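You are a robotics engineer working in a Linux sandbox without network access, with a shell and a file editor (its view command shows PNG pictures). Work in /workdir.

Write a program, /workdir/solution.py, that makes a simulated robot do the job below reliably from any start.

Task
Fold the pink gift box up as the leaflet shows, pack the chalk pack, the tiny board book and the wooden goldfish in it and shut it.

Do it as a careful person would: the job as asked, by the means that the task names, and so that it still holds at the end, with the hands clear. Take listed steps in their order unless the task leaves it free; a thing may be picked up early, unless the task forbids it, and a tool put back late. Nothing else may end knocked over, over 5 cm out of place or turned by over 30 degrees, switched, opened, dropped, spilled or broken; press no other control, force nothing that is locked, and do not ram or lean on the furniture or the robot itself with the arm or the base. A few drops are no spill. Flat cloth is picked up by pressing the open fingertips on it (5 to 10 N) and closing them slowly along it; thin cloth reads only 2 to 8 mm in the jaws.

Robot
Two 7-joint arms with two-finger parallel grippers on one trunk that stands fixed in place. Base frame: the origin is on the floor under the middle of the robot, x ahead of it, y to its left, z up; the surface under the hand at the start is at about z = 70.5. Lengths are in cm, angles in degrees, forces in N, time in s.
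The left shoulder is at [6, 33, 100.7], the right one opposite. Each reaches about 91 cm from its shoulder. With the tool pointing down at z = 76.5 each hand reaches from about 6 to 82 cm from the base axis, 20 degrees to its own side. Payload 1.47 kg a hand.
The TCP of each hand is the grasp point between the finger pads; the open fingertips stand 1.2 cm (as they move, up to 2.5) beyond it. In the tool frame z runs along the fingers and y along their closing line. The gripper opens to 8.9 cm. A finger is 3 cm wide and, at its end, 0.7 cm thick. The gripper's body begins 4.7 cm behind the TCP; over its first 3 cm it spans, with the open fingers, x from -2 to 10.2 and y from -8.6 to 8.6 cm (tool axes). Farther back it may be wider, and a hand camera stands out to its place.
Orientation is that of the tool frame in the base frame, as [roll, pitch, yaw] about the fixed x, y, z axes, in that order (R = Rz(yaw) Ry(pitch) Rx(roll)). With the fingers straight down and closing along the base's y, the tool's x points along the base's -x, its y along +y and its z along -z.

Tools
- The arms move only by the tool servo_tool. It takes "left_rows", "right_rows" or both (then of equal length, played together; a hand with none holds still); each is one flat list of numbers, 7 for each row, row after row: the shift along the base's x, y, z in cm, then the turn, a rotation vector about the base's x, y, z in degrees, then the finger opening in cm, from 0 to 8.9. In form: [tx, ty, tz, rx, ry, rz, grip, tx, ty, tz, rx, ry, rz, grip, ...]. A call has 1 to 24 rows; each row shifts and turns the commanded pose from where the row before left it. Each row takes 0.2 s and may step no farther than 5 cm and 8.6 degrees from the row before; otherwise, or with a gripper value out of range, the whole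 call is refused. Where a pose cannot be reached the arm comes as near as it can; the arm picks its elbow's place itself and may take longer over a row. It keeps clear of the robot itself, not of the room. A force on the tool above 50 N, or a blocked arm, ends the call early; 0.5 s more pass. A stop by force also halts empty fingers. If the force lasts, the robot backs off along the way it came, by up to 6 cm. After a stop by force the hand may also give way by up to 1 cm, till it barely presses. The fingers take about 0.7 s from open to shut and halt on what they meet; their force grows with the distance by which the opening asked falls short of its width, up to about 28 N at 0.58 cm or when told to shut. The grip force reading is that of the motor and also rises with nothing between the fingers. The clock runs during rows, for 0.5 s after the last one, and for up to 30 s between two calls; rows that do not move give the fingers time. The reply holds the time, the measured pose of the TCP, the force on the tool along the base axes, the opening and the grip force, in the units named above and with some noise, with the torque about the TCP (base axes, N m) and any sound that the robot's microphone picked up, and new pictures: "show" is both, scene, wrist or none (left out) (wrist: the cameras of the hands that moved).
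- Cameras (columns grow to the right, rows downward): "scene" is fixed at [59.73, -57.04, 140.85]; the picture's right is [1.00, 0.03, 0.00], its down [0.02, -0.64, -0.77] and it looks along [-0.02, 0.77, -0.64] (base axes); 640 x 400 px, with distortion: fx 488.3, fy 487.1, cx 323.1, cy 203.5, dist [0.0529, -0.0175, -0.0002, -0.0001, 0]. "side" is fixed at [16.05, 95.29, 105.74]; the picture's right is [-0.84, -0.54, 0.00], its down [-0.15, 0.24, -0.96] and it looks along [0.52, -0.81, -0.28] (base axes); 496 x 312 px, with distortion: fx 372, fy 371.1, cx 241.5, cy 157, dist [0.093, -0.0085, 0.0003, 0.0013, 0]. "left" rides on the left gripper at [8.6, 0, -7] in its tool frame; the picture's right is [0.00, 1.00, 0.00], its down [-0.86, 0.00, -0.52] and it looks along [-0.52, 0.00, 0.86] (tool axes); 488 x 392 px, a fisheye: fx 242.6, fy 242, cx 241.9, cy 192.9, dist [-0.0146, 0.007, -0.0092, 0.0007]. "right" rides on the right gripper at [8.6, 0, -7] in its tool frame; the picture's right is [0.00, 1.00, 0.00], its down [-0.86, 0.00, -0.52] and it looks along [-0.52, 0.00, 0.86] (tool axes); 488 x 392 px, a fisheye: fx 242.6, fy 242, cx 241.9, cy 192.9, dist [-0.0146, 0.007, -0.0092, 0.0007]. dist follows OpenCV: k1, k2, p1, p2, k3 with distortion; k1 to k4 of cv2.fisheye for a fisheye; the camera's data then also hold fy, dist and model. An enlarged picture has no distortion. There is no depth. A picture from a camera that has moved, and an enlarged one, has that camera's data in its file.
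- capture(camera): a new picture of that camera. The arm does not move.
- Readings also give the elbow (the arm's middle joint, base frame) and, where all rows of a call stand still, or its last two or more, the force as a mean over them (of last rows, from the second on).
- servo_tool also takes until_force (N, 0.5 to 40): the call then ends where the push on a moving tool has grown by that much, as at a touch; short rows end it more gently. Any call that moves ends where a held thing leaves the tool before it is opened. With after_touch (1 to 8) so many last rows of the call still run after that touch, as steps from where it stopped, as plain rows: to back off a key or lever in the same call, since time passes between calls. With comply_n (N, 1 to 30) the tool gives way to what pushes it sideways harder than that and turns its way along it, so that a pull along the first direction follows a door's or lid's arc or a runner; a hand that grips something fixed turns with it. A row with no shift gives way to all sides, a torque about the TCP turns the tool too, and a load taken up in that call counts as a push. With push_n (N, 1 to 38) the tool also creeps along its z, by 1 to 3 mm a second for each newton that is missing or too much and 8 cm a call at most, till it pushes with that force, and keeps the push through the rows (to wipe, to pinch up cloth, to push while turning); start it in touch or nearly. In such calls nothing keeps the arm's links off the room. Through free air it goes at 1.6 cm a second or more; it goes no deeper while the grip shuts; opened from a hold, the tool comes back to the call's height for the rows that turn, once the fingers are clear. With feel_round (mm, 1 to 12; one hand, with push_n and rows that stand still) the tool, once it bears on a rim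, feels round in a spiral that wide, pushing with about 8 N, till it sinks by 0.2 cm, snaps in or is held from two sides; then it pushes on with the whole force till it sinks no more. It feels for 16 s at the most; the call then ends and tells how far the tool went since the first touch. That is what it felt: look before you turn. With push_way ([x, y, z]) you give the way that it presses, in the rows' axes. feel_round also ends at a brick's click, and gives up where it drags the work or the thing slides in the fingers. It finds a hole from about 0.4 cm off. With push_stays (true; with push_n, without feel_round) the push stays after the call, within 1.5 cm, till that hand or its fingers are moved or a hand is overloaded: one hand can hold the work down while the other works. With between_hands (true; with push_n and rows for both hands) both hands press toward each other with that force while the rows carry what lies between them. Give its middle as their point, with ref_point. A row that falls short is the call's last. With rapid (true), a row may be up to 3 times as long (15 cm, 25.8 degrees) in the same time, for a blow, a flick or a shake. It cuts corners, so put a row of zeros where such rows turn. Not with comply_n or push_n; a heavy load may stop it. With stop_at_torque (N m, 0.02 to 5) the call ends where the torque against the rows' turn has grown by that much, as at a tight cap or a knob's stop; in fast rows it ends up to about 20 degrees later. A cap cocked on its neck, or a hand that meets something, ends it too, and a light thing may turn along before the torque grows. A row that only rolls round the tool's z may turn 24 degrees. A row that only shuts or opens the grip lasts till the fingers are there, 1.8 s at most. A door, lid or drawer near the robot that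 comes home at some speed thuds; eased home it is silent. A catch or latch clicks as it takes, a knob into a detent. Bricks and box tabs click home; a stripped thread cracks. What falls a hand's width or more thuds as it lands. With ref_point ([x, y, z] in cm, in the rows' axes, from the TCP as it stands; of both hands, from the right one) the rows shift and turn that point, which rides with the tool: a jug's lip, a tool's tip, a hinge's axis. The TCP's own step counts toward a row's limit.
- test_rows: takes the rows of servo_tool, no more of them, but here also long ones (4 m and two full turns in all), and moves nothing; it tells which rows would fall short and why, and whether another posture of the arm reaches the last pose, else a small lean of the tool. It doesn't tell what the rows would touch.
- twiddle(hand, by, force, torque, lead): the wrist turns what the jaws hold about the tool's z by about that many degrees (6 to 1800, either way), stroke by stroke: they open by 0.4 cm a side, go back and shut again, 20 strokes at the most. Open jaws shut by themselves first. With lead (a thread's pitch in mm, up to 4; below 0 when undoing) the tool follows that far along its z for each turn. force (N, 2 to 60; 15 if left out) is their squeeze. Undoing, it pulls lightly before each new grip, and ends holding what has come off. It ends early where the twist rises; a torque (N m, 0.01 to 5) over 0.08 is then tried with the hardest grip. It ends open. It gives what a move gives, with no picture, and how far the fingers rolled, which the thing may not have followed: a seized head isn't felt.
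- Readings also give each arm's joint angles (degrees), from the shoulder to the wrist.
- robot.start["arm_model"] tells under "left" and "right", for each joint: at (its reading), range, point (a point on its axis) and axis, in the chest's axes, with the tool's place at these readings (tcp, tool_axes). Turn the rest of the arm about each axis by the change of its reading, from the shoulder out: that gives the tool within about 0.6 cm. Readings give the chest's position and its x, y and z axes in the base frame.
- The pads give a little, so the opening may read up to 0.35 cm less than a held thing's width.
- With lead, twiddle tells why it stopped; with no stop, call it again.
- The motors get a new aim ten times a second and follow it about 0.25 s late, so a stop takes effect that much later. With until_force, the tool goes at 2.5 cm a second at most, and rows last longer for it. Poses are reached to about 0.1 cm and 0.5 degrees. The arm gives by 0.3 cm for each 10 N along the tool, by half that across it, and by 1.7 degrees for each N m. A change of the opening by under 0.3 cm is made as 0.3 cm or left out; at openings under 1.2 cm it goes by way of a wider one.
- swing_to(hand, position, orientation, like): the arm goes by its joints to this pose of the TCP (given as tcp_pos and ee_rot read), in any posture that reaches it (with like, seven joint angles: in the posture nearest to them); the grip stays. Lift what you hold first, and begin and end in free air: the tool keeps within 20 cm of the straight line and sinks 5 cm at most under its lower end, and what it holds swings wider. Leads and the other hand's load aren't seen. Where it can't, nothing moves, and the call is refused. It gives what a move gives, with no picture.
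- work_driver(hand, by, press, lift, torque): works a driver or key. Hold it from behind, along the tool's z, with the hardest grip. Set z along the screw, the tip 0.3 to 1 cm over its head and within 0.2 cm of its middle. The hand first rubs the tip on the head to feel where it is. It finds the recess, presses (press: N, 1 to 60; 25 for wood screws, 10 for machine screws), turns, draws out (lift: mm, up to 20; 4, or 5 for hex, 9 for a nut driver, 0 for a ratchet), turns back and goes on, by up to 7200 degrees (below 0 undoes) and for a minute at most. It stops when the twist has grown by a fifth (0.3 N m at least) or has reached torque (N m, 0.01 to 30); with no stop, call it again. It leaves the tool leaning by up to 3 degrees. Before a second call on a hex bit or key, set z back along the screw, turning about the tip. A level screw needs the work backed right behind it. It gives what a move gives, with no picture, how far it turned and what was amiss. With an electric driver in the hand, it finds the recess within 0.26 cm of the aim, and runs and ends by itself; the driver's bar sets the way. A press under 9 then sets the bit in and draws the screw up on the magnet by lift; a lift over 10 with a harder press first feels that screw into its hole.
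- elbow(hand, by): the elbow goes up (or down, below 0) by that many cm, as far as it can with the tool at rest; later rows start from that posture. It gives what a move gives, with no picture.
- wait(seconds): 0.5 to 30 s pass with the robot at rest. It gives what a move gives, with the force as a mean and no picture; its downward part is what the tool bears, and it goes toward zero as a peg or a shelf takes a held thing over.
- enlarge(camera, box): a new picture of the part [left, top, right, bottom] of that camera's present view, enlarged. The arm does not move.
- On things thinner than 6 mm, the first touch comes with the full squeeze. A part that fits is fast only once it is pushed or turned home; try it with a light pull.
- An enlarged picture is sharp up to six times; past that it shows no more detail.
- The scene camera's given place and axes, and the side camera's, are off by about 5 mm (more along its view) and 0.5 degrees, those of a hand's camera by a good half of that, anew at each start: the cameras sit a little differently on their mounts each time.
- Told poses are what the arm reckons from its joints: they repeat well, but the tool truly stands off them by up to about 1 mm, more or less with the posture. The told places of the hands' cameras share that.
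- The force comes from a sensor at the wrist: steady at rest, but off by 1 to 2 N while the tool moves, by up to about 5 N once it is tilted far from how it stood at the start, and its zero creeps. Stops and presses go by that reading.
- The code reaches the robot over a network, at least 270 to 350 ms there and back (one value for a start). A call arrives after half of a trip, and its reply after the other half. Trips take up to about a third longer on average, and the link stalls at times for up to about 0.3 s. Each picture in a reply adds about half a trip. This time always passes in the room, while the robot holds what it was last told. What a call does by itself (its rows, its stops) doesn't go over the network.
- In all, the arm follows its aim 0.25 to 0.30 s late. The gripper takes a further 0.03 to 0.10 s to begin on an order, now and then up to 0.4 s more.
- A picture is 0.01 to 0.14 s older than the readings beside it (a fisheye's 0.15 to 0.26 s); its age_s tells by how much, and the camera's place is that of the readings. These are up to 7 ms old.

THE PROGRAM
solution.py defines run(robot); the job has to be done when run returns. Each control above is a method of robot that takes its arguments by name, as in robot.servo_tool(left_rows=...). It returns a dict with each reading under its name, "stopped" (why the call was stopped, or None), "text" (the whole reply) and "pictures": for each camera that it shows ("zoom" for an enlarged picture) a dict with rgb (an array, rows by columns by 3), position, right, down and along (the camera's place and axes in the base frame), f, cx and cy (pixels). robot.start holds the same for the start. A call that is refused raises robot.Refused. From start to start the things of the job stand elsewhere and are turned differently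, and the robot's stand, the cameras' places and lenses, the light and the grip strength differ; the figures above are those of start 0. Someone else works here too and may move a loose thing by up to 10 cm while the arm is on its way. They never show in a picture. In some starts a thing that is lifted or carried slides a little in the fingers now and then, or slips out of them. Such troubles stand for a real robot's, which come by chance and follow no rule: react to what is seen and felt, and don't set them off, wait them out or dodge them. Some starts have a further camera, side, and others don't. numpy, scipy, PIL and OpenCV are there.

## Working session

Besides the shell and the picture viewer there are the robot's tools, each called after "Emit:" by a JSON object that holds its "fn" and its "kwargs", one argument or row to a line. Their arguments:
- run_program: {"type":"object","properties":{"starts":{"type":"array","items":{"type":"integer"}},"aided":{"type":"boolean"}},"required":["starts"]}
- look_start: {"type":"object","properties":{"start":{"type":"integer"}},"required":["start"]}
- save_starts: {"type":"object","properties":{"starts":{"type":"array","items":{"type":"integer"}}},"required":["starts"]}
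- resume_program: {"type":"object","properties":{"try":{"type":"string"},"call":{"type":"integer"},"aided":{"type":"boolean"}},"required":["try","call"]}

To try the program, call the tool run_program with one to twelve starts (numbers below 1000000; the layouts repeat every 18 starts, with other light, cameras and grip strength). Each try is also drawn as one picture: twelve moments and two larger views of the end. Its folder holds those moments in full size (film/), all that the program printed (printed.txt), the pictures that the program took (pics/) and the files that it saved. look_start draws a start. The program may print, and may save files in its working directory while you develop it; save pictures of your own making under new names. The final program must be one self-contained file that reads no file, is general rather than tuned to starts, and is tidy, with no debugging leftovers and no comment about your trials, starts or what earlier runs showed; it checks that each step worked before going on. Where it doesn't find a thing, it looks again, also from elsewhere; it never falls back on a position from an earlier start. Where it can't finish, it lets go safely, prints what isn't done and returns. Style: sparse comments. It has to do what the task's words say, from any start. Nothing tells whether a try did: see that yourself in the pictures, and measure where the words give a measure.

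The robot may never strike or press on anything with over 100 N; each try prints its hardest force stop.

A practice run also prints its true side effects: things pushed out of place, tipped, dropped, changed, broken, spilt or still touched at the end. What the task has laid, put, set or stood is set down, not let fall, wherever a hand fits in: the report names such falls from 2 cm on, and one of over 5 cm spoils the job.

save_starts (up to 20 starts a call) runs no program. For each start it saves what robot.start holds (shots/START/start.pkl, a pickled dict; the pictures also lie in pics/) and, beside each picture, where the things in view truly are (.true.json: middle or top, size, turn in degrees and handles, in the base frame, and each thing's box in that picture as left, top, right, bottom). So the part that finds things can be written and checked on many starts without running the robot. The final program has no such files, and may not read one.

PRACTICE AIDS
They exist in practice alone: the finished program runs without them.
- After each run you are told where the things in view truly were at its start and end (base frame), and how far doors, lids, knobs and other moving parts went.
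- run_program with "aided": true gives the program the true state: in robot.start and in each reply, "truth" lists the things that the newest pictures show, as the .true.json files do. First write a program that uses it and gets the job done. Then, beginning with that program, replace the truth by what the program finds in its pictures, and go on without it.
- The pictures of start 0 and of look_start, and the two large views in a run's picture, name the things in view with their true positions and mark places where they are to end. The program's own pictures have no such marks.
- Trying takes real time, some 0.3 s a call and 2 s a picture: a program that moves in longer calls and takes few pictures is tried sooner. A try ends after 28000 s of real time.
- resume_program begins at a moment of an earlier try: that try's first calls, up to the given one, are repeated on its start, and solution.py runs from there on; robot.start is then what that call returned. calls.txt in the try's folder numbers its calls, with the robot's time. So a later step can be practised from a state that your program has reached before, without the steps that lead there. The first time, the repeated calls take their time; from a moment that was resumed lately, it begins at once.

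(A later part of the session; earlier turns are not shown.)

```bash
cd /workdir && cat src/d_ops.py
```

```text
# ---------------------------------------------------------------- looking, holding and shifting the box

DOWN = [0, 0, -1]


class Bench:
    def __init__(self, robot):
        self.bot = Robot(robot)
        self.mounts = {s: np.zeros(6) for s in HAND}
        self.box = self.room = None
        self.before, self.seated, self.tolerated, self.caution = {}, set(), {}, 0.0
        self.holder, self.held_at, self.pressing = None, None, False

    def go(self, s, way, **options):
        return self.bot.move(s, self.box.world(way, s), **options)

    def glide(self, s, pose, **options):
        self.bot.glide(s, self.box.world([pose], s)[0], **options)

    def planned(self, s):
        p, R, grip = self.bot.aim(s)
        M = np.eye(3) if s > 0 else FLIP
        return M @ self.box.local(p), M @ self.box.axes.T @ R @ M, grip

    def reaches(self, s, way, box=None, margin=0.7):
        return not self.bot.arms[s].shortfall((box or self.box).world(way, s), margin).any()

    def enter(self, s, pose, by, side):
        """Brings the hand from free air to `by` short of the pose."""
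        far, near = porch(pose, by, side)
        way = self.box.world([far, near, pose], s)
        if self.holder is None and self.bot.crowding(-s, [self.bot.aim(-s)], way).any():
            self.stand_back(-s, way)
        self.glide(s, far)
        self.go(s, [near])

    def leave(self, s, by, side):
        far, near = porch(self.planned(s), by, side)
        self.go(s, [near], step=2.0)
        self.go(s, [far], step=3.5)

    def lift(self, s, by):
        self.bot.move(s, [shifted(self.bot.aim(s), by * Z)], step=0.5)

    # looking

    def views(self, *hands):
        self.bot.settle(*hands, show="wrist")
        return [View(self.bot.reading["pictures"][HAND[s]], self.mounts[s], self.bot.measured(-s)) for s in hands]

    def outlook(self, s, choices=USUAL, height=33.0, away=21.0, box=None, others=None):
        """The first of these sides from which the hand can look at the box with ease, clear of the other arm."""
        poses = (box or self.box).world([look_pose(around, height, away + more, askew)
                                         for more in (0, 8, 16) for around in choices for askew in (0, 30)], s)
        wound = np.abs([self.bot.arms[s].twist(p, R) for p, R, _ in poses]) - 135
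        crowded = self.bot.crowding(s, poses, others or [self.bot.aim(-s)])
        return poses[np.argmin(self.bot.arms[s].shortfall(poses, 2.0) + np.maximum(0, wound) / 10 + crowded)]

    def go_to_look(self, s, pose):
        if np.linalg.norm(pose[0] - self.bot.aim(s)[0]) > 2.5:
            self.bot.glide(s, pose)

    def stand_back(self, s, others, box=None):
        self.go_to_look(s, self.outlook(s, box=box, others=others + [self.bot.aim(-s)]))

    def survey(self):
        """Finds the blank and what lies round it, and calibrates the hands' cameras on the blank."""
        for x, y in ((54, 38), (46, 48), (62, 28), (54, 38)):
            for s in HAND:
                self.bot.glide(s, (vec(x, y if s > 0 else y - 55, TABLE + 37), tool(70 * s), 8.9), together=True)
            wide = self.views(1, -1)
            place = find_blank(wide)
            if place is None:
                continue
            self.box, views = Box(*place), wide[:]
            for choices, height, away in (((65, 80, 50, 95), 23.0, 23.0), (USUAL, 33.0, 21.0)):
                for s in HAND:
                    self.bot.straighten(s)
                for s in HAND:
                    self.bot.glide(s, self.outlook(s, choices, height, away), together=True)
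                views += self.views(1, -1)
            if calibrate(self.box, [Silhouette(view) for view in views], self.mounts) < 0.025:
                self.room = Room(wide, self.box.place)
                return wide
            for mount in self.mounts.values():
                mount[:] = 0
        raise Failed("the flat box isn't to be seen")

    def expect(self, angles):
        """What a step is to change; the next look starts from these angles and searches them anew."""
        self.before = {name: self.box.angles[name] for name in angles} | self.before
        self.box.angles.update(angles)

    def update(self, views):
        """Fits the box to new pictures; returns whether they show it."""
        silhouettes, angles = [Silhouette(view) for view in views], self.box.angles
        springy = ["lid", "flap"] + ["back"] * (len(self.seated) < 2) + ["front"] * (len(self.seated) < 2 and self.held_at is not CLAMP)
        springy += [HAND[s] + " " + part for s in HAND if s not in self.seated for part in ("outer", "top", "inner")]
        loose = {name: 4 for name in springy if angles[name]} | dict.fromkeys(self.before, 25)
        box = fit_box(self.box, silhouettes, loose)
        if any(abs(box.angles[name] - angles[name]) > 9 for name in self.before):
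            box = best_of([box, fit_box(Box(*self.box.place, angles | self.before), silhouettes, loose)], silhouettes)
        if max(silhouette.mismatch(box) for silhouette in silhouettes) > 0.025:
            box = best_of([box, fit_box(search_box(self.box, silhouettes), silhouettes, dict.fromkeys(loose, 25))], silhouettes)
            if max(silhouette.mismatch(box) for silhouette in silhouettes) > 0.06:
                return False
        self.box, self.before = box, {}
        return True

    def look(self):
        free = sorted((s for s in HAND if s != self.holder), key=lambda s: not self.bot.queue[s])
        for choices, height in ((USUAL, 33.0), ((75, 60, 90, 45), 38.0), ((150, 165, 110, 200), 38.0)):
            for s in free:
                self.go_to_look(s, self.outlook(s, choices, height))
            if self.update(self.views(*free)):
                for s in free:
                    self.bot.straighten(s)
                return
        raise Failed("the box isn't to be seen")

    # holding

    def holds(self, s, hold):
        if self.holder == s and self.held_at is hold:
            return True
        self.let_go()
        return False

    def now_holding(self, s, hold):
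        self.holder, self.held_at, meant = s, hold, self.planned(s)[0]
        self.look()
        if np.linalg.norm((self.planned(s)[0] - meant)[:2]) > 2.0:
            raise Failed("the box isn't where it was")

    def hold_down(self, s, hold, force):
        if self.holds(s, hold):
            return
        self.enter(s, shifted(hold.pose, 2 * Z), 2.5, hold.side)
        if self.go(s, [shifted(hold.pose, 2 * Z), shifted(hold.pose, 0.3 * Z)], step=1.0, until_force=8):
            raise Failed("the fingers meet something above the card")
        self.bot.stay(s, 10, push_n=force, push_way=DOWN, push_stays=True)
        slack = self.bot.force(s) * (1, 1, 0) / 35
        if np.linalg.norm(slack) > 0.05:
            self.bot.move(s, [shifted(self.bot.aim(s), slack)], rest=3, push_n=force, push_way=DOWN, push_stays=True)
        self.now_holding(s, hold)

    def pinch(self, s, pose, opening, side):
        """Takes a panel by its faces; the pose's own opening is its thickness."""
        self.enter(s, opened(pose, opening), 7, side)
        if self.go(s, [opened(pose, opening)], step=1.5, until_force=8):
            raise Failed("the fingers meet something on their way in")
        self.bot.grip(s, pose[2] + 1.1, step=0.6)
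        self.bot.grip(s, 0.0)
        self.bot.stay(s, 1)
        if not -0.2 < self.bot.pose(s)[2] - pose[2] < 0.4:
            raise Failed("the card isn't between the fingers")

    def clamp(self, s, hold):
        if self.holds(s, hold):
            return
        angles = self.box.angles
        pose = lid_grip(angles["back"], angles["lid"], 35) if hold is LID_CLAMP else hold.pose
        self.pinch(s, pose, hold.opening + 0.15 * min(20, abs(90 - angles["front"])), hold.side)
        if hold is CLAMP:
            angles["front"] = 90
        self.now_holding(s, hold)

    def press(self):
        if not self.pressing:
            self.bot.stay(self.holder, 7, push_n=9, push_way=DOWN, push_stays=True)
        self.pressing = True

    def ease(self):
        """Takes the downward push off without letting go."""
        if self.pressing:
            self.lift(self.holder, 0.03 * max(0, self.bot.force(self.holder)[2]) + 0.05)
            self.bot.settle(self.holder)
        self.pressing = False

    def let_go(self):
        s, hold = self.holder, self.held_at
        if s is None:
            return
        self.ease()
        self.holder = self.held_at = None
        if hold.opening:
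            self.bot.grip(s, 4.0)
            self.leave(s, 8, hold.side)
        else:
            self.lift(s, 1.5)
            self.leave(s, 4, hold.side)
            self.bot.settle(s)

    def retreat(self):
        """Takes both hands off the box, whatever they were doing."""
        self.bot.carrying = False
        for s in sorted(HAND, key=lambda s: s == self.holder):
            try:
                if s == self.holder:
                    self.let_go()
                elif tips_of(self.bot.pose(s))[2] < TABLE + HIGH - 1:
                    width = self.bot.pose(s)[2]
                    if self.bot.aim(s)[2] < width - 0.1:
                        self.bot.grip(s, min(8.9, width + 2.5))
                    self.leave(s, 8, ABOVE)
                self.bot.settle(s)
            except Failed:
                self.bot.sent[s] = self.bot.measured(s)
            if tips_of(self.bot.measured(s))[2] > TABLE + 20:
                self.bot.straighten(s)

    # shifting

    def plan(self, needs, sides, slack=0.0):
        """The working side and the place to which the box has to go first, if any."""
        now, outline = self.box.place, self.box.outline()

        def lack(s, place):
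            reach = needs.lack_of_reach(s, place[None], self.bot.arms, self.caution)
            return (needs.lack_of_room(s, place[None], self.room, 0) + 3 * reach)[0]

        here = {s: lack(s, now) for s in sides}
        if min(here.values()) <= self.tolerated.get((needs, sides), 0) + slack:
            return min(sides, key=here.get), None
        places = np.array([(self.room.edge + x, y, yaw) for x in np.arange(1.5, 15) for y in range(4, 42, 2) for yaw in range(-48, 55, 6)])
        least = min(0.8, self.room.clearance(self.box.point(outline)).min())
        crowded = sum(np.maximum(0, wanted - self.room.clearance(placed(outline, now + (places - now) * f)).min(1))
                      for f, wanted in ((0.25, least), (0.5, least), (0.75, least), (1, 2.0)))
        effort = np.linalg.norm(places[:, :2] - now[:2], axis=1) / 20 + (abs(places[:, 2] - now[2]) + abs(places[:, 2] - 5)) / 80
        best = (np.inf, None, None)
        for s in sides:
            cost = effort + 0.5 * sides.index(s) + 5 * (crowded + needs.lack_of_room(s, places, self.room, 1))
            for batch in np.array_split(np.argsort(cost)[:1600], 20):
                if cost[batch[0]] >= best[0]:
                    break
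                total = cost[batch] + 5 * needs.lack_of_reach(s, places[batch], self.bot.arms, 1 + self.caution)
                if total.min() < best[0]:
                    best = (total.min(), s, places[batch[total.argmin()]])
        _, s, goal = best
        there = lack(s, goal)
        self.tolerated[needs, sides] = there + 0.5 * (there > 0)
        arrived = np.abs((goal - now) / (0.7, 0.7, 3)).max() < 1
        return s, goal if there < here[s] - 0.1 and not arrived else None

    def bring(self, needs, *sides):
        """Shifts the box to where both hands can do a step; returns the side that is to work."""
        for slack in (0, 0.2, 0.7, 1.5):
            s, goal = self.plan(needs, sides, slack)
            if goal is None:
                return s
            if self.box.angles["front"] < 60:
                self.drag(goal)
            else:
                usual = SIDE_CLAMP if len(self.seated) == 2 else CLAMP
                options = [(self.holder, self.held_at)] + [(-s, hold) for hold in needs.holds] + [(1, usual), (-1, usual)]
                able = ((h, hold) for h, hold in options
                        if h and hold.opening and all(self.reaches(h, [hold.pose], box) for box in (self.box, Box(*goal))))
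                self.clamp(*next(able, (1, usual)))
                self.ease()
                self.take_along(goal, step=1.2, turn=3.5)
            self.look()
        raise Failed("the box doesn't go where it is needed")

    def take_along(self, goal, **options):
        """The holding hand takes the box to the goal, turning it early; the other one keeps out of the way."""
        s, start = self.holder, self.box.place
        way = [Box(*(start + (goal - start) * (f, f, min(1, 2 * f)))).world([self.planned(s)], s)[0] for f in span(0, 1, 0.25)[1:]]
        self.stand_back(-s, way, Box(*goal))
        self.bot.move(s, way, **options)
        self.box.place = goal

    def drag(self, goal):
        """The fingertips slip a little on the flat blank, so they go beyond the goal."""
        self.hold_down(1, DRAG, 12)
        way = goal - self.box.place
        beyond = np.r_[way[:2] * (0.24 + 0.3 / max(1.0, np.linalg.norm(way[:2]))), 0.2 * way[2]]
        self.take_along(goal + beyond, step=0.9, turn=3, rest=2, push_n=12, push_way=DOWN, push_stays=True)
        self.box.place = goal


# ---------------------------------------------------------------- the steps of the job

SLOTS = {"chalk pack": (2.9, 0.0), "wooden goldfish": (-3.2, 0.0), "tiny board book": (-0.3, 0.9)}


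class Job(Bench):
    def __init__(self, robot):
        super().__init__(robot)
        self.toys, self.packed = {}, {}

    def angle(self, *parts, side=None):
        return sum(self.box.angles[HAND[side] + " " + part if side else part] for part in parts)

    def expect_side(self, s, **angles):
        self.expect({HAND[s] + " " + part.replace("_", " "): angle for part, angle in angles.items()})

    def fold_front(self):
        s = self.bring(FOR_FRONT, -1, 1)
        self.hold_down(-s, HOLD_MIDDLE, 22)
        first = max(0, self.angle("front") - 20)
        outside = shifted(front_way(first), -2 * U)
        self.expect({"front": 81})
        self.enter(s, outside, 2, LOW)
        self.go(s, [outside] + [front_way(a) for a in span(first, 148, 6)], step=0.8, rest=2)
        self.bot.wait(4)
        self.go(s, [front_way(a) for a in span(148, 68, 10)], step=1.2)
        self.leave(s, 5, LOW)

    def prise_lid(self, force):
        """Lifts the lid by friction on its wing's edge until its crease keeps a bend."""
        def push(lid):
            return dict(push_n=force, push_way=(self.box.axes @ (-rot(-lid * V) @ WING_OUTWARD * (1, s, 1))).tolist())

        s = self.bring(FOR_BACK, 1, -1)
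        self.hold_down(-s, HOLD_MIDDLE, 22)
        beside = prise_way(0, -0.8)
        self.enter(s, shifted(beside, 0.7 * Z), 0, LOW)
        if not self.go(s, [shifted(beside, -0.8 * Z)], step=0.15, until_force=2.5):
            raise Failed("the fingers don't find the table")
        off = (self.planned(s)[0] - beside[0])[2] * Z - 0.03 * Z
        self.expect({"lid": 13})
        self.go(s, [shifted(prise_way(0, past), off) for past in (-0.8, 0.3)], step=0.2)
        self.bot.stay(s, 6, **push(0))
        self.bot.sent[s] = self.box.world([prise_way(0, 0.3)], s)[0]
        for lid in (0, 17, 34):
            self.go(s, [prise_way(lid + more, 0.3) for more in (8.5, 17)], step=0.3, **push(lid + 8.5))
            if np.linalg.norm(self.bot.force(s)) < 2:
                break
        self.go(s, [shifted(self.planned(s), 3.5 * WING_OUTWARD)], step=0.6)
        self.leave(s, 0, LOW + 4 * Z)

    def lift_back(self):
        s = self.bring(FOR_BACK, 1, -1)
        self.hold_down(-s, HOLD_FLOOR, 22)
        back, lid = self.angle("back"), self.angle("lid")
        way = [back_lift_way(a, lid + min(20, (a - back) * 4 / 3)) for a in span(back, 63, 3)]
        outside = shifted(way[0], 2.5 * V)
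        self.expect({"back": 27, "lid": 16})
        self.enter(s, shifted(outside, 1.5 * Z), 0, LOW)
        self.go(s, [outside, way[0]], step=0.5)
        self.go(s, way, step=1.6, rest=2)
        self.go(s, way[:len(way) // 4:-2], step=2.2)
        self.go(s, [shifted(self.planned(s), 5 * V)])
        self.leave(s, 0, LOW + 9 * Z)

    def push_back(self, top):
        """First by the flap's edge, where the fingers get behind; once the wall stands, low down and far over."""
        s = self.bring(FOR_BACK, 1, -1)
        self.hold_down(-s, HOLD_SIDE, 26)
        back, lid = self.angle("back"), self.angle("lid")
        if back < 60:
            keys = [(back, lid, 23.5, 0), (60, lid + 15, 24.0, 0), (98, lid + 15, 24.0, 0), (112, lid + 6, 16, 6)]
        else:
            keys = [(back, lid, 12, max(15, 115 - back - lid)), (100, lid, 12, 15)]
        way = [back_way(*key) for key in between(keys + [(122, lid, 12, 10), (top, lid - 6, 11.6, 5)], 7)]
        self.expect({"back": 86, "lid": lid})
        self.enter(s, shifted(way[0], 3 * U), 0, LOW + 6 * Z if back < 40 else ABOVE)
        self.go(s, way, step=1.6, rest=2)
        self.bot.wait(10)
        self.go(s, [back_way(*key) for key in between([(top, lid - 6, 11.6, 5), (110, lid, 12, 10), (68, lid, 12, 24)], 5)], step=1.3)
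        self.leave(s, 0, ABOVE)

    def steady(self, needs, *sides):
        s = self.bring(needs, *sides)
        self.clamp(-s, *needs.holds)
        self.press()
        return s

    def unfolded_ears(self, s):
        return [wall for wall in ("back", "front") if self.angle(wall + " ear", side=s) < 76]

    def fold_ears(self, s, top):
        self.steady(FOR_EARS, s)
        for wall in self.unfolded_ears(s):
            lean, first = self.angle(wall), self.angle(wall + " ear", side=s) - 20
            self.expect({HAND[s] + " " + wall + " ear": 89, "back": self.angle("back")})
            self.enter(s, ear_way(wall, lean, first), 7, BESIDE)
            self.go(s, [ear_way(wall, lean, first)], step=1.5)
            self.go(s, [ear_way(wall, lean, b) for b in span(first, top, 9)], step=0.8, rest=8)
            self.go(s, [ear_way(wall, lean, b) for b in span(top, 65, 14)], step=1.2)
            self.leave(s, 8, BESIDE)

    def square_lid(self, more):
        """Stands the back wall upright and straightens the lid, so that neither is in the side wall's way."""
        s = self.steady(FOR_SQUARING, 1, -1)
        now = self.angle("back"), self.angle("lid")
        over = 98 + more * (now[0] < 82), -20 - more * (sum(now) > 92)
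        self.expect({"back": 84, "lid": -2})
        self.pinch(s, lid_grip(*now), 7.0, ABOVE)
        self.go(s, [opened(lid_grip(*key), 0.0) for key in between([now, over], 10)], step=0.5, turn=2.5, rest=12)
        self.go(s, [opened(lid_grip(88, -3), 0.0)], step=0.5, turn=2.5, rest=1)
        self.bot.grip(s, 5.0)
        self.leave(s, 9, ABOVE)

    def raise_side(self, s):
        """The holding hand tips the box, so that the other one gets a finger under the side."""
        self.steady(FOR_SIDE, s)
        a, b = self.angle("outer", side=s), self.angle("top", "inner", side=s)
        keys = [key for key in SIDE_KEYS if key[0] > a + 5]
        way = [side_way(*key) for key in between([(a - 8, b, 2.0)] * (a > 12) + keys, 7)]
        self.expect_side(s, outer=50, top=42, inner=12)
        if a <= 12:
            self.ease()
            level, pivot = self.planned(-s), (9.0 if self.angle("outer", side=-s) > 60 else 20.8) * V
            tip = rot(-np.degrees(2.9 / (20.8 + pivot[1])) * U)
            self.go(-s, [(pivot + tip @ (level[0] - pivot), tip @ level[1], 0.0)], step=0.3, turn=1)
        self.enter(s, shifted(way[0], V), 5, BESIDE)
        self.go(s, [shifted(way[0], V), way[0]], step=0.9)
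        if a <= 12:
            self.go(-s, [level], step=0.3, turn=1)
            self.press()
        self.go(s, way, step=0.9)
        self.go(s, [shifted(self.planned(s), vec(0, v, 5)) for v in (3, 14)], step=1.5)
        self.leave(s, 0, BESIDE)

    def lock_side(self, s, force):
        """Rolls the inner wall over the ears; while the fingers hold the double wall, the palm presses its tabs home."""
        self.steady(FOR_SIDE, s)
        a, b = self.angle("outer", side=s), self.angle("top", "inner", side=s) + 3
        standing, clicks, shut = a > 80 and b > 160, self.bot.clicks, side_fork_way(90, 180)
        self.seated.discard(s)
        self.expect_side(s, outer=90, top=88, inner=92)
        if standing:
            self.enter(s, opened(shut, 3.2), 6, BESIDE)
            self.go(s, [opened(shut, 3.2), shut], step=1.0, rest=3)
        else:
            keys = [(a - 25, min(b, 60)), (a, min(b, 60)), (90, 75)]
            self.enter(s, side_fork_way(*keys[0]), 5, BESIDE)
            self.go(s, [side_fork_way(*key) for key in between(keys)], step=0.8)
            self.go(s, [side_fork_way(90, x) for x in span(75, 180, 4.5)], step=0.45, rest=2)
        self.bot.stay(s, 15, push_n=force, push_way=DOWN)
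        self.lift(s, 0.8)
        self.bot.settle(s)
        self.bot.grip(s, 3.0)
        self.leave(s, 8, BESIDE)
        if self.bot.clicks > clicks + 1 or standing:
            self.seated.add(s)
            self.box.angles.update({HAND[s] + " top": 90, HAND[s] + " inner": 90, "back": 89})

    def fold_wing(self, s, top):
        self.bring(FOR_WING, s)
        self.clamp(-s, LID_CLAMP)
        back, lid, first = self.angle("back"), self.angle("lid"), self.angle("wing", side=s) - 25
        self.expect_side(s, wing=91)
        self.enter(s, wing_way(back, lid, first), 7, BESIDE)
        self.go(s, [wing_way(back, lid, first)], step=1.5)
        self.go(s, [wing_way(back, lid, b) for b in span(first, top, 9)], step=0.8, rest=12)
        self.go(s, [wing_way(back, lid, b) for b in span(top, 65, 14)], step=1.2)
        self.leave(s, 8, BESIDE)
        self.go_to_look(s, self.outlook(s))
        self.let_go()

    def back_up(self):
        """One hand stands behind the back wall; returns the other."""
        s = self.bring(FOR_SHUTTING, 1, -1)
        if not self.holds(-s, BACKING):
            self.look()
            self.enter(-s, shifted(BACKING.pose, 2 * U), 6, BESIDE)
            self.go(-s, [shifted(BACKING.pose, 2 * U), shifted(BACKING.pose, 0.5 * U)], step=1.5)
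            self.go(-s, [BACKING.pose], step=0.3)
            self.now_holding(-s, BACKING)
        return s

    def bend_flap(self, top):
        s = self.steady(FOR_FLAP, -1, 1)
        back, lid, now = self.angle("back"), self.angle("lid"), self.angle("flap")
        self.expect({"flap": 47, "lid": lid})
        self.pinch(s, flap_grip(back, lid, now), 6.0, BESIDE)
        self.go(s, [opened(flap_grip(back, lid, f), 0.0) for f in span(now, top, 5)], turn=5.5, rest=10)
        self.go(s, [opened(flap_grip(back, lid, f), 0.0) for f in span(top, top - 44, 7)])
        self.bot.grip(s, 2.0)
        self.leave(s, 9, BESIDE)

    def tuck(self, more):
        """Brings the lid down with its flap held in, until the flap is inside the front wall."""
        s = self.back_up()
        lid, flap = self.angle("lid"), self.angle("flap")
        keys = [(key[0], key[1] + more, *key[2:]) for key in WEDGE_KEYS if key[0] > lid + 8 or key[0] > 60]
        if lid < 14:
            way = [flap_way(*key) for key in FLAP_KEYS]
        else:
            way = [wedge_way(*key) for key in between([(lid - 5, max(flap - 10, 48), 4.5, 4.0, 8), keys[0]], 8)]
        self.expect({"flap": 97, "lid": 82})
        self.enter(s, way[0], 4.5, ABOVE)
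        self.go(s, way[:1], step=1.5)
        self.go(s, way, step=0.4)
        self.go(s, [wedge_way(*key) for key in between(keys, 5)], step=0.45, turn=3.5)
        self.go(s, [lid_way(*key) for key in between(LID_KEYS, 5)], step=0.45, turn=3.5, rest=2)
        self.lift(s, 1.5)
        self.leave(s, 0, ABOVE)

    def press_lid(self):
        s = self.back_up()
        self.expect({"flap": 88, "lid": 91})
        self.enter(s, shifted(LID_PRESS, 4 * Z), 0, ABOVE)
        self.go(s, [shifted(LID_PRESS, -0.3 * Z)], step=0.3, until_force=9)
        self.bot.stay(s, 10, push_n=10, push_way=DOWN)
        self.lift(s, 2)
        self.leave(s, 0, ABOVE)
```

```bash
cd /workdir && cat src/b_sight.py && cat src/z_dev.py && cat dev/x20.py && cat lg lb sub.py
```

```text
# ---------------------------------------------------------------- pictures

CELL = 0.25
CORNER = vec(25, -55)
GROUND = np.stack(np.meshgrid(np.arange(25, 105, CELL), np.arange(-55, 75, CELL), [0.0], indexing="ij"), -1)[:, :, 0]


def sample(image, pixels):
    flat = pixels.reshape(-1, pixels.shape[-2], 2).astype(np.float32)
    return cv2.remap(image, flat[..., 0], flat[..., 1], cv2.INTER_LINEAR).reshape(pixels.shape[:-1] + image.shape[2:])


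def pinkness(rgb):
    r, g, b = np.moveaxis(np.log(rgb + 3), -1, 0)
    return r + b - 2 * g


class View:
    """A hand camera's picture; `mount` is the shift and turn by which that camera is off its told place."""

    def __init__(self, picture, mount, other_hand):
        self.picture, self.mount, self.other_hand = picture, mount, other_hand
        self.rgb = cv2.GaussianBlur(picture["rgb"].astype(np.float32), (0, 0), 0.7)
        self.axes = Rotation.from_matrix(np.array([picture[k] for k in ("right", "down", "along")]).T).as_matrix()
        self.centre, self.focal = vec(picture["cx"], picture["cy"]), vec(picture["f"], picture["fy"])
        rows, columns = np.indices(self.rgb.shape[:2])
        x, y = (columns - self.centre[0]) / self.focal[0], (rows - self.centre[1]) / self.focal[1]
        between_fingers = (np.abs(x) < 0.28) & (y < 0.56)
        self.open = ((np.hypot(x, y) < 0.98) & ((y < 0.11) | between_fingers)).astype(np.float32)

    @property
    def position(self):
        return self.picture["position"] + self.axes @ self.mount[:3]

    def project(self, points):
        local = (points - self.position) @ (self.axes @ rot(self.mount[3:]))
        radius = np.hypot(local[..., 0], local[..., 1]) + 1e-9
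        angle = np.arctan2(radius, local[..., 2])
        bent = np.minimum(angle, 1.2)
        angle = angle * (1 + bent ** 2 * np.polyval(self.picture["dist"][::-1], bent ** 2))
        return self.centre + self.focal * local[..., :2] * (angle / radius)[..., None]

    def from_above(self, height):
        """The picture laid on a level plane, and where it shows that plane."""
        pixels = self.project(GROUND + height * Z)
        return sample(self.rgb, pixels), sample(self.open, pixels) > 0.99


def cells(points):
    index = np.round((points[..., :2] - CORNER) / CELL).astype(int)
    return tuple(np.clip(index[..., i], 0, GROUND.shape[i] - 1) for i in (0, 1))


def stamp(outlines, yaw, radius):
    mask, n = np.zeros((2 * radius + 1,) * 2, np.uint8), radius
    for outline in outlines:
        points = np.asarray(outline) @ rot(yaw * Z)[:2, :2].T / CELL + n
        cv2.fillPoly(mask, [np.round(points[:, ::-1] * 16).astype(np.int32)], 1, shift=4)
    return mask.astype(np.float32)


def match(evidence, outlines, yaws, rim):
    """Where a flat shape lies best: evidence for it inside, against it in a rim all round. Returns x, y, yaw, score."""
    radius = int((max(np.linalg.norm(o, axis=1).max() for o in outlines) + rim) / CELL) + 2
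    padded, best = np.pad(evidence.astype(np.float32), radius), (0, 0, 0, -1)
    for yaw in yaws:
        inside = stamp(outlines, yaw, radius)
        around = cv2.dilate(inside, np.ones((int(2 * rim / CELL) + 1,) * 2)) - inside
        scores = cv2.matchTemplate(padded, (inside / inside.sum() - around / around.sum()) / 2, cv2.TM_CCORR)
        at = np.unravel_index(scores.argmax(), scores.shape)
        if scores[at] > best[3]:
            best = (*GROUND[at][:2], yaw, scores[at])
    return vec(*best)


def rectangle(length, width):
    return np.array([(1, 1), (-1, 1), (-1, -1), (1, -1)]) * (length / 2, width / 2)


TRAY_SHAPE = rectangle(27, 20)


def find_blank(views):
    evidence = np.zeros(GROUND.shape[:2])
    for view in views:
        rgb, seen = view.from_above(TABLE + CARD)
        evidence += seen * np.clip((pinkness(rgb) - 0.08) / 0.1, -1, 1)
    outlines = [panel[3] for panel in PANELS.values()]
    yaw = match(np.clip(evidence, -1, 1), outlines, range(-180, 180, 8), 2.0)[2]
    found = match(np.clip(evidence, -1, 1), outlines, yaw + np.arange(-5, 6), 2.0)
    return found[:3] if found[3] > 0.65 else None


def footprint(outlines, place, rim=0.0):
    mask = np.zeros(GROUND.shape[:2], np.uint8)
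    for outline in outlines:
        points = (np.asarray(outline) @ rot(place[2] * Z)[:2, :2].T + place[:2] - CORNER) / CELL
        cv2.fillPoly(mask, [np.round(points[:, ::-1] * 16).astype(np.int32)], 1, shift=4)
    return distance_to(mask > 0) <= rim


def distance_to(mask):
    return cv2.distanceTransform((~mask).astype(np.uint8), cv2.DIST_L2, 5) * CELL


class Room:
    """The table's near edge, the tray, and how far each spot is from the tray and from other things."""

    def __init__(self, views, place):
        flat = [panel[3] for panel in PANELS.values()]
        blank = footprint(flat, place, 1.5)
        tint, seen = self.off_table_colour(views, footprint(flat, place, 5) & ~blank & (GROUND[..., 0] > place[0] - 4))
        lighter = np.where(seen & ~blank, np.clip(tint[..., 0], 0, 0.25), np.nan)[:, np.abs(GROUND[0, :, 1] - place[1]) < 30]
        rows = np.array([np.median(row[~np.isnan(row)]) if (~np.isnan(row)).sum() > 20 else 0.25 for row in lighter])
        steps = np.convolve(np.pad(rows, 6, "edge"), [-1] * 6 + [0] + [1] * 6, "valid")
        self.edge = GROUND[np.argmax(steps * (GROUND[:, 0, 0] < place[0])), 0, 0]
        table = seen & ~blank & (GROUND[..., 0] > self.edge + 1)
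        odd = np.clip(np.linalg.norm(tint, axis=-1) / 0.06 - 1, -1, 1)
        self.tray = match(table * odd - 0.5 * blank, [TRAY_SHAPE], range(0, 180, 3), 1.5)
        tray = footprint([TRAY_SHAPE], self.tray, 0.3)
        things = table & (np.linalg.norm(tint, axis=-1) > 0.13) & ~footprint([TRAY_SHAPE], self.tray, 2.5)
        self.from_things = distance_to(cv2.morphologyEx(things.astype(np.uint8), cv2.MORPH_OPEN, np.ones((5, 5))) > 0)
        self.from_tray = distance_to(tray) - distance_to(~tray)

    @staticmethod
    def off_table_colour(views, table):
        """Each spot's colour against that of the table, from the view that is nearest to it."""
        total, weight = np.zeros(GROUND.shape[:2] + (2,)), np.zeros(GROUND.shape[:2] + (1,))
        for view in views:
            rgb, seen = view.from_above(TABLE)
            rgb = cv2.GaussianBlur(rgb, (0, 0), 1.2)
            colour = np.stack([pinkness(rgb), np.log((rgb[..., 0] + 3) / (rgb[..., 1] + 3))], -1)
            if (seen & table).sum() > 300:
                nearness = seen[..., None] * (40 / np.linalg.norm(GROUND + TABLE * Z - view.position, axis=-1, keepdims=True)) ** 12
                total += (colour - np.median(colour[seen & table], axis=0)) * nearness
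                weight += nearness
        return total / (weight + 1e-12), weight[..., 0] > 0

    def clearance(self, points):
        """How far points in the base frame are from other things, and the low ones from the tray with its toys."""
        at = cells(points)
        return np.minimum(self.from_things[at] - 1, np.maximum(self.from_tray[at], points[..., 2] - TRAY - 1.7))


def toy_mask(toy, rgb):
    r, g, b = np.moveaxis(np.log(rgb + 3), -1, 0)
    if toy == "chalk pack":
        return (b - r > 0.25) & (b - g > 0.1)
    return (r - g > 0.38) & (g - b > 0.45) if toy == "wooden goldfish" else (g - r > 0.25) & (g - b > 0.2)


def find_toy(toy, view, floor, where):
    """Middle, heading of the long side, length and width of a toy that lies on this floor, within the mask `where`."""
    length, width, height = TOYS[toy]
    rgb, seen = view.from_above(floor + 0.8 * height)
    mask = cv2.morphologyEx((toy_mask(toy, rgb) & seen).astype(np.uint8), cv2.MORPH_CLOSE, np.ones((3, 3)))
    whole, best = distance_to(~seen) > 0.5, (0.55, None)
    for contour in cv2.findContours(mask, cv2.RETR_EXTERNAL, cv2.CHAIN_APPROX_NONE)[0]:
        at = contour[:, 0, 1], contour[:, 0, 0]
        if len(contour) < 30 or not whole[at].all() or where[at].mean() < 0.6:
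            continue
        middle, sides, yaw = cv2.minAreaRect(GROUND[at][:, :2].astype(np.float32))
        misfit = abs(np.log(max(sides) / (length + 0.3))) + abs(np.log(max(min(sides), 0.1) / (width + 0.3)))
        if misfit < best[0]:
            best = (misfit, vec(*middle, yaw + 90 * (sides[1] > sides[0]), max(sides), min(sides)))
    return best[1]


import builtins, pickle, sys, time, traceback
_LOG, _TRACE = open("log.txt", "w"), open("trace.txt", "w")
np.set_printoptions(precision=2, suppress=True, linewidth=200)
def note(*a): builtins.print(*a, file=_LOG, flush=True); builtins.print(*a, file=_TRACE, flush=True)
def trace(*a): builtins.print(*a, file=_TRACE, flush=True)
print = note
NAMES = {"front wall": "front", "back wall": "back", "tuck flap": "flap"}
def _name(t):
    n = t["name"][14:]
    return NAMES.get(n, n).replace(" outer wall", " outer").replace(" inner wall", " inner").replace(" wall top", " top").replace("lid wing", "wing")
def true_angles(T): return {_name(t): t["now"] for t in T.values() if "now" in t and "gift" in t["name"]}
def abbr(k): return "".join(w[0] for w in k.split()) if " " in k else k
def short(A, least=2.5): return " ".join("%s=%.0f" % (abbr(k), v) for k, v in sorted(A.items()) if abs(v) > least)
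def true_place(T):
    b = T.get("pink gift box")
    if b is None: return None
    yaw = wrap(b["yaw"] + 90); c = np.array(b["centre"][:2]); num = 0; den = 25.
    for n, p in (("front wall", (-5.4, 0)), ("back wall", (5.4, 0)), ("left outer wall", (0, 8.83)), ("right outer wall", (0, -8.83))):
        t = T.get("pink gift box " + n)
        if t: w = np.dot(p, p); num += w * wrap(azimuth(np.array(t["pivot"][:2]) - c) - azimuth(p) - yaw); den += w
    return vec(*c, yaw + num / den)
CALLS, TRUTH, WATCH, LOOKS, MODE, JOB, BASE, STOP = [0], {}, set(), [0], {"net": True, "save": True, "limit": 1400, "tries": 4, "q": True}, [], {}, set()
def _caller():
    f = sys._getframe(1); names = []
    while f:
        n = f.f_code.co_name
        if (n in Job.__dict__ or n in Bench.__dict__) and not n.startswith("_") and n not in ("do", "work", "fold_side", "go", "glide"): names.append("%s:%d" % (n, f.f_lineno) if not names else n)
        f = f.f_back
    return "/".join(names[::-1]) or "-"
def _scene(bot):
    if "truth" not in bot.api.start: return {}
    CALLS[0] += 1
    return {t["name"]: t for t in bot.api.capture(camera="scene").get("truth", [])}
_call = Robot.call
def _logged(self, control, **a):
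    before = self.reading; r = _call(self, control, **a); CALLS[0] += 1; n = CALLS[0]
    if r.get("pictures"):
        TRUTH.clear(); TRUTH.update({t["name"]: t for t in r.get("truth", [])})
        for p in r["pictures"].values(): p["n"] = n
    ex = [l for l in r["text"].split("\n") if l.strip() and not l.startswith(("left_", "right_", "t:", "chest", "left joints", "right joints", "stopped", "picture", "Picture", "stops so far"))]
    who = _caller()
    if ex: note("   !", n, who, [e[:130] for e in ex])
    if r.get("stopped") and ("until_force" not in a or "limit" in r["stopped"]) and "left the tool" not in r["stopped"]: note("   stopped", n, who, r["stopped"][:110])
    if control == "swing_to": note("   swing", n, who, a["hand"], (np.array(a["like"]) - before[a["hand"] + "_joint angles"]).round().astype(int))
    if JOB and JOB[0].box is not None:
        B = JOB[0].box; parts = []
        for s, h in HAND.items():
            if h + "_rows" in a or control != "servo_tool" or JOB[0].holder == s:
                F = vec(*r.get(h + "_mean force", r[h + "_wrist_force"])) @ B.axes
                parts.append("%s%s %s F%s w%.2f" % (h[0].upper(), len(a.get(h + "_rows", ())) // 7, B.local(tips_of(self.measured(s))).round(2), F.round(0).astype(int), self.measured(s)[2]) + (" q%s" % np.round(r[h + "_joint angles"]).astype(int).tolist()).replace(", ", ",") * (h + "_rows" in a and MODE["q"]))
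        extra = ""
        if any(w in who for w in WATCH) and control == "servo_tool":
            T = _scene(self); tp = true_place(T)
            extra = "| %s | d %s" % (short({k: v + 1e-9 for k, v in true_angles(T).items() if abs(v - BASE.get(k, 0)) > 1.5}, 0), None if tp is None else (tp - B.place).round(1))
        trace("    ", n, "t%.0f" % r["t"], who, " ".join(parts), {k: v for k, v in a.items() if k in ("until_force", "push_n")} or "", "STOP" if r.get("stopped") else "", extra)
    return r
Robot.call = _logged
_init = Job.__init__
def _logged_init(self, robot): _init(self, robot); JOB.append(self)
Job.__init__ = _logged_init
def _dump(self, views, prior, T):
    if not MODE["save"]: return
    pickle.dump(dict(views=[({k: v for k, v in w.picture.items() if k != "rgb"}, [s for s in HAND if self.mounts[s] is w.mount][0], w.other_hand) for w in views], truth=T, prior=prior,
                     mounts=self.mounts, result=(self.box.place, dict(self.box.angles)), who=_caller(), n=CALLS[0]), open("look%03d.pkl" % LOOKS[0], "wb"))
_update = Bench.update
def _logged_update(self, views):
    LOOKS[0] += 1; T = dict(TRUTH); T = _scene(self.bot) | T; tp, A = true_place(T), true_angles(T)
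    prior = (self.box.place.copy(), dict(self.box.angles), dict(self.before), set(self.seated), self.held_at is CLAMP)
    t = time.process_time(); ok = _update(self, views); t = time.process_time() - t
    _dump(self, views, prior, T)
    got = self.box.angles
    shown = " ".join("%s=%.0f%s" % (abbr(k), v, "(%.0f)" % A[k] if k in A else "") for k, v in sorted(got.items()) if abs(A.get(k, v) - BASE.get(k, 0)) > 2.5 or k in prior[2] or abs(A.get(k, v) - v) > 6)
    err = "" if tp is None else "err %s" % (self.box.place - tp).round(2)
    if MODE["net"] and tp is not None:
        off = {k: v for k, v in A.items() if k in got and abs(got[k] - v) > 10 and not (k[-3:] == "ear" and k.split()[0] in [HAND[s] for s in self.seated])}
        if off or not ok or np.abs((self.box.place - tp) / (0.6, 0.6, 2.5)).max() > 1:
            err += " NET %s" % list(off); self.box.place = tp; self.box.angles.update(off); self.before = {}; ok = True
    note(" look", LOOKS[0], "n", CALLS[0], self.box.place.round(1), "d", (self.box.place - prior[0]).round(1), shown, err, "" if ok else "UNSEEN", "%.1fs" % t)
    BASE.update(got); BASE.update(A)
    return ok
Bench.update = _logged_update
_work = Job.work
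def _state(self):
    if MODE["save"]: pickle.dump({k: v for k, v in self.__dict__.items() if k not in ("bot", "room", "tolerated", "box", "held_at")} | {"box": self.box.__dict__, "sent": self.bot.sent, "queue": self.bot.queue,
        "held": [k for k, v in globals().items() if v is self.held_at and k.isupper()]}, open("state%04d.pkl" % CALLS[0], "wb"))
def _logged_work(self, what, done, step, look=None):
    def logged(n):
        if self.bot.reading["t"] > MODE["limit"] or n >= MODE["tries"]: raise SystemExit
        note("#", what, n, "n", CALLS[0], "t", self.bot.reading["t"]); _state(self); step(n)
    if what in STOP: raise SystemExit
    if RESUME and what != RESUME[2]: return
    RESUME.clear()
    _work(self, what, done, logged, look)
Job.work = _logged_work
_plan = Bench.plan
def _logged_plan(self, needs, sides, *a):
    t = time.process_time(); s, goal = _plan(self, needs, sides, *a); t = time.process_time() - t
    if goal is not None or t > 1:
        g = self.box.place if goal is None else goal
        note("  plan", [k for k, v in globals().items() if v is needs][0], s, goal, "lack", needs.lack_of_room(s, g[None], self.room, 0).round(1), needs.lack_of_reach(s, g[None], self.bot.arms, 0).round(1), "%.1fs" % t)
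    return s, goal
Bench.plan = _logged_plan
_calibrate = calibrate
def calibrate(box, silhouettes, mounts):
    prior = box.place.copy(); t = time.process_time(); m = _calibrate(box, silhouettes, mounts); t = time.process_time() - t
    T = dict(TRUTH); T = _scene(JOB[0].bot) | T; tp = true_place(T); _dump(JOB[0], [s.view for s in silhouettes], (prior,), T)
    note("calibrate %.3f" % m, box.place, "" if tp is None else "err %s" % (box.place - tp), mounts[1], mounts[-1], "%.1fs" % t, [(*t["centre"][:2], t["yaw"] % 180) for t in T.values() if "tray" in t["name"]])
    TRUTH.update(T)
    return m
_survey = Bench.survey
def _logged_survey(self):
    r = _survey(self)
    note("survey edge", self.room.edge, "tray", self.room.tray, "things cm2", (self.room.from_things == 0).sum() / 16)
    if MODE["save"]: pickle.dump((self.room.__dict__, {k: self.bot.api.start[k] for k in ("arm_model", "chest position")}), open("room.pkl", "wb"))
    return r
Bench.survey = _logged_survey
_find_toy = find_toy
def find_toy(toy, view, floor, where):
    r = _find_toy(toy, view, floor, where); t = TRUTH.get(toy)
    if r is not None or t and floor == TRAY: (trace if r is None or t is None or np.linalg.norm(r[:2] - t["centre"][:2]) < .4 else note)("  toy", toy, "n", view.picture.get("n"), r, t and (t["centre"], round(t["yaw"] % 180)))
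    return r
_run = run
RESUME = []
def _resume(robot):
    d, n, _ = RESUME; d = "/workdir/runs/" + d
    room, model = pickle.load(open(d + "/room.pkl", "rb")); S = pickle.load(open(d + "/state%04d.pkl" % n, "rb"))
    for k, v in model.items(): robot.start.setdefault(k, v)
    pickle.dump((room, model), open("room.pkl", "wb"))
    def survey(self):
        self.room = Room.__new__(Room); self.room.__dict__.update(room); self.box = Box(0, 0, 0); self.box.__dict__.update(S.pop("box"))
        self.bot.sent, self.bot.queue, held = S.pop("sent"), S.pop("queue"), S.pop("held")
        self.__dict__.update(S); self.held_at = globals()[held[0]] if self.holder and held else LID_CLAMP if self.holder else None
        CALLS[0] = n; BASE.update(self.box.angles)
        return []
    Bench.survey = survey
def run(robot):
    try: RESUME and _resume(robot); _run(robot)
    except SystemExit: note("exit")
    except Exception: note(traceback.format_exc())
    note("END n", CALLS[0], "t", JOB[0].bot.reading["t"])
WATCH.update(["lock_side"]); MODE["q"]=False
RESUME += ["063_start10", 143, "lock the left wall"]
def side_fork_way(a, b):
    reach = np.interp(b, [90, 150, 180], [2.8, 3.9, 3.1])
    point, axes = outside_at("left inner", side_angles(a, b), 1.5, 15.31 + reach)
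    R = side_tool(np.interp(a + b, [140, 180, 225], [36, 25, 0]), 40)
    point = point - 1.3 * abs(R[:, 0] @ axes[:, 2]) * axes[:, 2]
    outer = np.interp(b, [50, 90, 120, 180], [10.4, 9.4, 9.15, 8.97]) + 8 * cosd(a)
    return tips_at(point, R, min(4.5, (outer - point[1]) / abs(R[1, 1])), -V)
def lock_side(self, s, force):
    bot=self.bot
    a, b = self.angle("outer", side=s), self.angle("top", "inner", side=s) + 3
    keys = [(a - 25, min(b, 60)), (a, min(b, 60)), (90, 75)]
    self.enter(s, side_fork_way(*keys[0]), 5, BESIDE)
    self.go(s, [side_fork_way(*key) for key in between(keys)], step=0.8); bot.play()
    self.go(s, [side_fork_way(90, x) for x in span(75, 150, 4.5)], step=0.45); bot.play()
    self.go(s, [side_fork_way(90, x) for x in span(150, 180, 4.5)], step=0.45, rest=1); bot.play()
    note(side_fork_way(90,180)[2], bot.reading["left_gripper_force"])
    for i in range(7):
        self.lift(s,-0.3); bot.play(); note(bot.reading["left_gripper_force"])
        if bot.force(s)[2]>24: break
    bot.call("capture", camera="side") if "side" in bot.api.start["pictures"] else None
    self.lift(s,0.5); bot.grip(s, 3.0); bot.play()
    raise SystemExit
Job.lock_side=lock_side
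#!/bin/bash
cd /workdir; for d in $(ls -d runs/* | tail -${1:-1}); do echo "== $d"; cat $d/log.txt; done
#!/bin/bash
# brief logs: steps that were repeated, troubles, NET, end
cd /workdir; for d in $(ls -d runs/* | tail -${1:-1}); do echo "== $d"; grep -E "^# .* [1-9] n|NET|UNSEEN|stopped|^[a-zA-Z]|  toy|lack \[[1-9]|   !" $d/log.txt | grep -v "^calibrate 0.00\|^survey" | cut -c1-230; echo "swings $(grep -c swing $d/log.txt) plans $(grep -c '  plan' $d/log.txt)"; done
def sub(f,*pairs):
    f='/workdir/src/'+f if not f.startswith('/') else f
    s=open(f).read()
    for a,b in pairs:
        assert s.count(a)==1,(f,a,s.count(a)); s=s.replace(a,b)
    open(f,'w').write(s)
```

```bash
cd /workdir && ls runs | tail -20 && ls runs/067_start0 && cat runs/067_start0/log.txt | tail -60
```

```text
059_start16
059_start3
059_start7
060_start2
061_start0
061_start10
061_start16
061_start7
062_start16
063_start0
063_start10
063_start16
063_start7
064_start10
065_start10
066_start10
067_start0
067_start10
067_start16
067_start7
calls.txt
film
film.png
log.txt
look000.pkl
look001.pkl
look002.pkl
look003.pkl
look004.pkl
look005.pkl
look006.pkl
look007.pkl
look008.pkl
look009.pkl
look010.pkl
look011.pkl
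look012.pkl
look013.pkl
look014.pkl
look015.pkl
look016.pkl
look017.pkl
look018.pkl
look019.pkl
look020.pkl
look021.pkl
look022.pkl
look023.pkl
look024.pkl
look025.pkl
look026.pkl
look027.pkl
look028.pkl
look029.pkl
look030.pkl
look031.pkl
look032.pkl
look033.pkl
look034.pkl
look035.pkl
look036.pkl
look037.pkl
look038.pkl
look039.pkl
look040.pkl
look041.pkl
look042.pkl
look043.pkl
look044.pkl
look045.pkl
look046.pkl
look047.pkl
look048.pkl
pics
printed.txt
room.pkl
solution.py
state0005.pkl
state0029.pkl
state0055.pkl
state0068.pkl
state0083.pkl
state0100.pkl
state0118.pkl
state0127.pkl
state0153.pkl
state0168.pkl
state0179.pkl
state0213.pkl
state0227.pkl
state0247.pkl
state0261.pkl
state0280.pkl
state0303.pkl
state0324.pkl
state0347.pkl
state0370.pkl
state0380.pkl
state0388.pkl
trace.txt
# lock the left wall 1 n 168 t 499.4
 look 23 n 179 [50.8 36.   6.2] d [-0.  0. -0.] li=90(90) lo=89 lt=89 err [ 0.04 -0.09 -0.34]  1.0s
# raise the right wall 0 n 179 t 526.7
  plan FOR_SIDE -1 [ 49.75  36.   -12.  ] lack [0.] [0.] 0.6s
 look 24 n 186 [ 49.8  35.8 -11.6] d [ 0.1 -0.2  0.4]  err [ 0.12 -0.15 -0.24]  0.2s
 look 25 n 197 [ 49.7  36.1 -12.1] d [-0.1  0.3 -0.5] lbe=86(89) err [-0.05  0.01 -0.13]  0.3s
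 look 26 n 213 [ 50.   36.1 -11.9] d [0.2 0.  0.2] rbe=84(84) ri=26 ro=46 rt=30 err [-0.02  0.02 -0.09]  2.2s
# lock the right wall 0 n 213 t 592.2
   ! 222 lock_side:1363 ['heard: click, click']
 look 27 n 227 [ 49.9  36.3 -11.5] d [-0.1  0.1  0.4] ri=90(92) ro=89 rt=91 err [-0.14 -0.05 -0.34]  1.2s
# pack the chalk pack 0 n 227 t 626.4
  plan FOR_PACKING -1 [47.75 22.    0.  ] lack [0.] [0.] 1.1s
 look 28 n 231 [47.8 21.9 -0.1] d [ 0.  -0.1 -0.1]  err [-0.05  0.03 -0.12]  0.2s
   swing 232 pack/bring/look:1049 right [-54  -5  57   1 -12  -2   8]
 look 29 n 242 [47.6 21.6  0.2] d [-0.1 -0.3  0.3] lbe=86 rbe=84(90) rt=91(88) err [-0.05 -0.17  0.19]  0.1s
 look 30 n 247 [47.7 21.7 -0.1] d [ 0.1  0.1 -0.3] rbe=84 err [-0.09 -0.22  0.27]  0.2s
# pack the wooden goldfish 0 n 247 t 684.7
 look 31 n 256 [47.7 21.7 -0.2] d [ 0.  -0.  -0.1] rbe=84(90) err [-0.09 -0.22  0.27]  0.2s
 look 32 n 261 [47.6 21.5  0. ] d [-0.1 -0.2  0.2] rbe=84 rfe=92 err [-0.05 -0.13  0.04]  0.2s
  toy wooden goldfish n 260 [48.73 18.29  3.18  7.04  3.61] ([48.3, 18.2, 71.6], 7)
# pack the tiny board book 0 n 261 t 731.3
 look 33 n 271 [47.7 21.7  0. ] d [ 0.   0.2 -0. ] rbe=84(90) rfe=92(90) err [-0.01 -0.2   0.01]  0.2s
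 look 34 n 276 [47.7 21.7 -0. ] d [-0.  0. -0.] rbe=84 err [-0.02 -0.2  -0.01]  0.2s
 look 35 n 280 [47.7 21.9 -0.4] d [ 0.1  0.2 -0.4]  err [ 0.03 -0.03  0.07]  0.3s
# fold the right wing 0 n 280 t 789.1
 look 36 n 289 [47.8 22.  -0.7] d [ 0.1  0.1 -0.3] lbe=86(90) rfe=92 err [ 0.    0.09 -0.11]  0.1s
 look 37 n 301 [47.9 21.9 -1. ] d [ 0.1 -0.1 -0.3] lbe=86 rfe=92(90) rw=91(87) err [-0.05 -0.02 -0.48]  0.7s
   swing 302 look:1049 right [-72 -43  96   5 -55 -27  32]
# fold the left wing 0 n 303 t 844.3
 look 38 n 312 [48.  21.9 -1.8] d [ 0.2 -0.  -0.8] rbe=84(90) err [ 0.03 -0.03 -0.62]  0.2s
 look 39 n 324 [47.9 21.9 -1.5] d [-0.1  0.1  0.3] lw=94(92) rbe=84 err [-0.05  0.02 -0.74]  0.9s
# bend the flap 0 n 324 t 895.0
 look 40 n 333 [48.  21.8 -2. ] d [ 0.1 -0.1 -0.6] lw=94 rbe=84(90) err [ 0.04 -0.07 -0.68]  0.3s
 look 41 n 345 [48.3 22.  -2.3] d [ 0.3  0.2 -0.3] flap=51(49) lid=5(5) err [ 0.13 -0.12 -0.8 ]  0.7s
   swing 346 look:1049 left [ 59  14 -46   3 -28 -18  23]
# tuck the flap in 0 n 347 t 949.9
  plan FOR_SHUTTING -1 [49.75 20.   12.  ] lack [0.] [0.] 0.5s
 look 42 n 354 [49.3 20.  12.5] d [-0.4  0.   0.5]  err [ 0.   -0.17 -0.7 ]  0.3s
 look 43 n 359 [49.3 20.1 13.2] d [0.  0.1 0.7] lw=94(91) rbe=84 err [ 0.04 -0.11 -0.25]  0.4s
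 look 44 n 364 [49.3 20.2 14.4] d [-0.1  0.1  1.2] lbe=86(90) rbe=84(90) rfe=92 err [-0.03  0.1   0.7 ]  0.2s
 look 45 n 370 [48.  19.8 15. ] d [-1.2 -0.4  0.6] flap=54 lid=48(46) err [-0.47 -0.11  0.33]  1.0s
# tuck the flap in 1 n 370 t 1004.0
  plan FOR_SHUTTING -1 [49.75 20.   12.  ] lack [0.] [0.] 0.7s
tuck the flap in: the fingers meet something on their way in
 look 46 n 380 [48.6 19.9 14.9] d [ 0.6  0.1 -0.1] lbe=86 rbe=84 rfe=92(90) err [-0.19 -0.07  0.16]  0.4s
# tuck the flap in 2 n 380 t 1028.5
  plan FOR_SHUTTING -1 [49.75 20.   12.  ] lack [0.] [0.] 0.8s
   ! 381 tuck/back_up/bring/clamp/pinch:1082 ['left hand out of reach, approached as far as the arm can: row 4 (row 4: joint 4 at its end (1 is at the shoulder); short by 1.4 cm']
tuck the flap in: the left hand can't reach
   swing 384 retreat:1142 left [-58   1  15   6  39 -35 -38]
 look 47 n 388 [48.7 19.9 14.6] d [ 0.1 -0.  -0.3]  err [-0.08 -0.1  -0.37]  0.4s
# tuck the flap in 3 n 388 t 1044.9
  plan FOR_SHUTTING 1 [ 52.75  34.   -36.  ] lack [0.] [0.] 1.8s
   ! 389 tuck/back_up/bring/clamp/pinch:1082 ["left hand out of reach, approached as far as the arm can: row 12 (row 12: the arm would meet the robot's body; short by 1.8 cm and"]
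tuck the flap in: the left hand can't reach
   ! 391 retreat:1138 ['left hand out of reach, approached as far as the arm can: row 5 (row 5: joint 4 at its end (1 is at the shoulder); short by 2.1 cm']
 look 48 n 394 [48.7 19.9 14.6] d [-0.  -0.  -0.1]  err [-0.11 -0.11 -0.43]  0.4s
   swing 395 look:1049 left [-61  24  46   3  55 -14 -46]
exit
END n 396 t 1064.3
```

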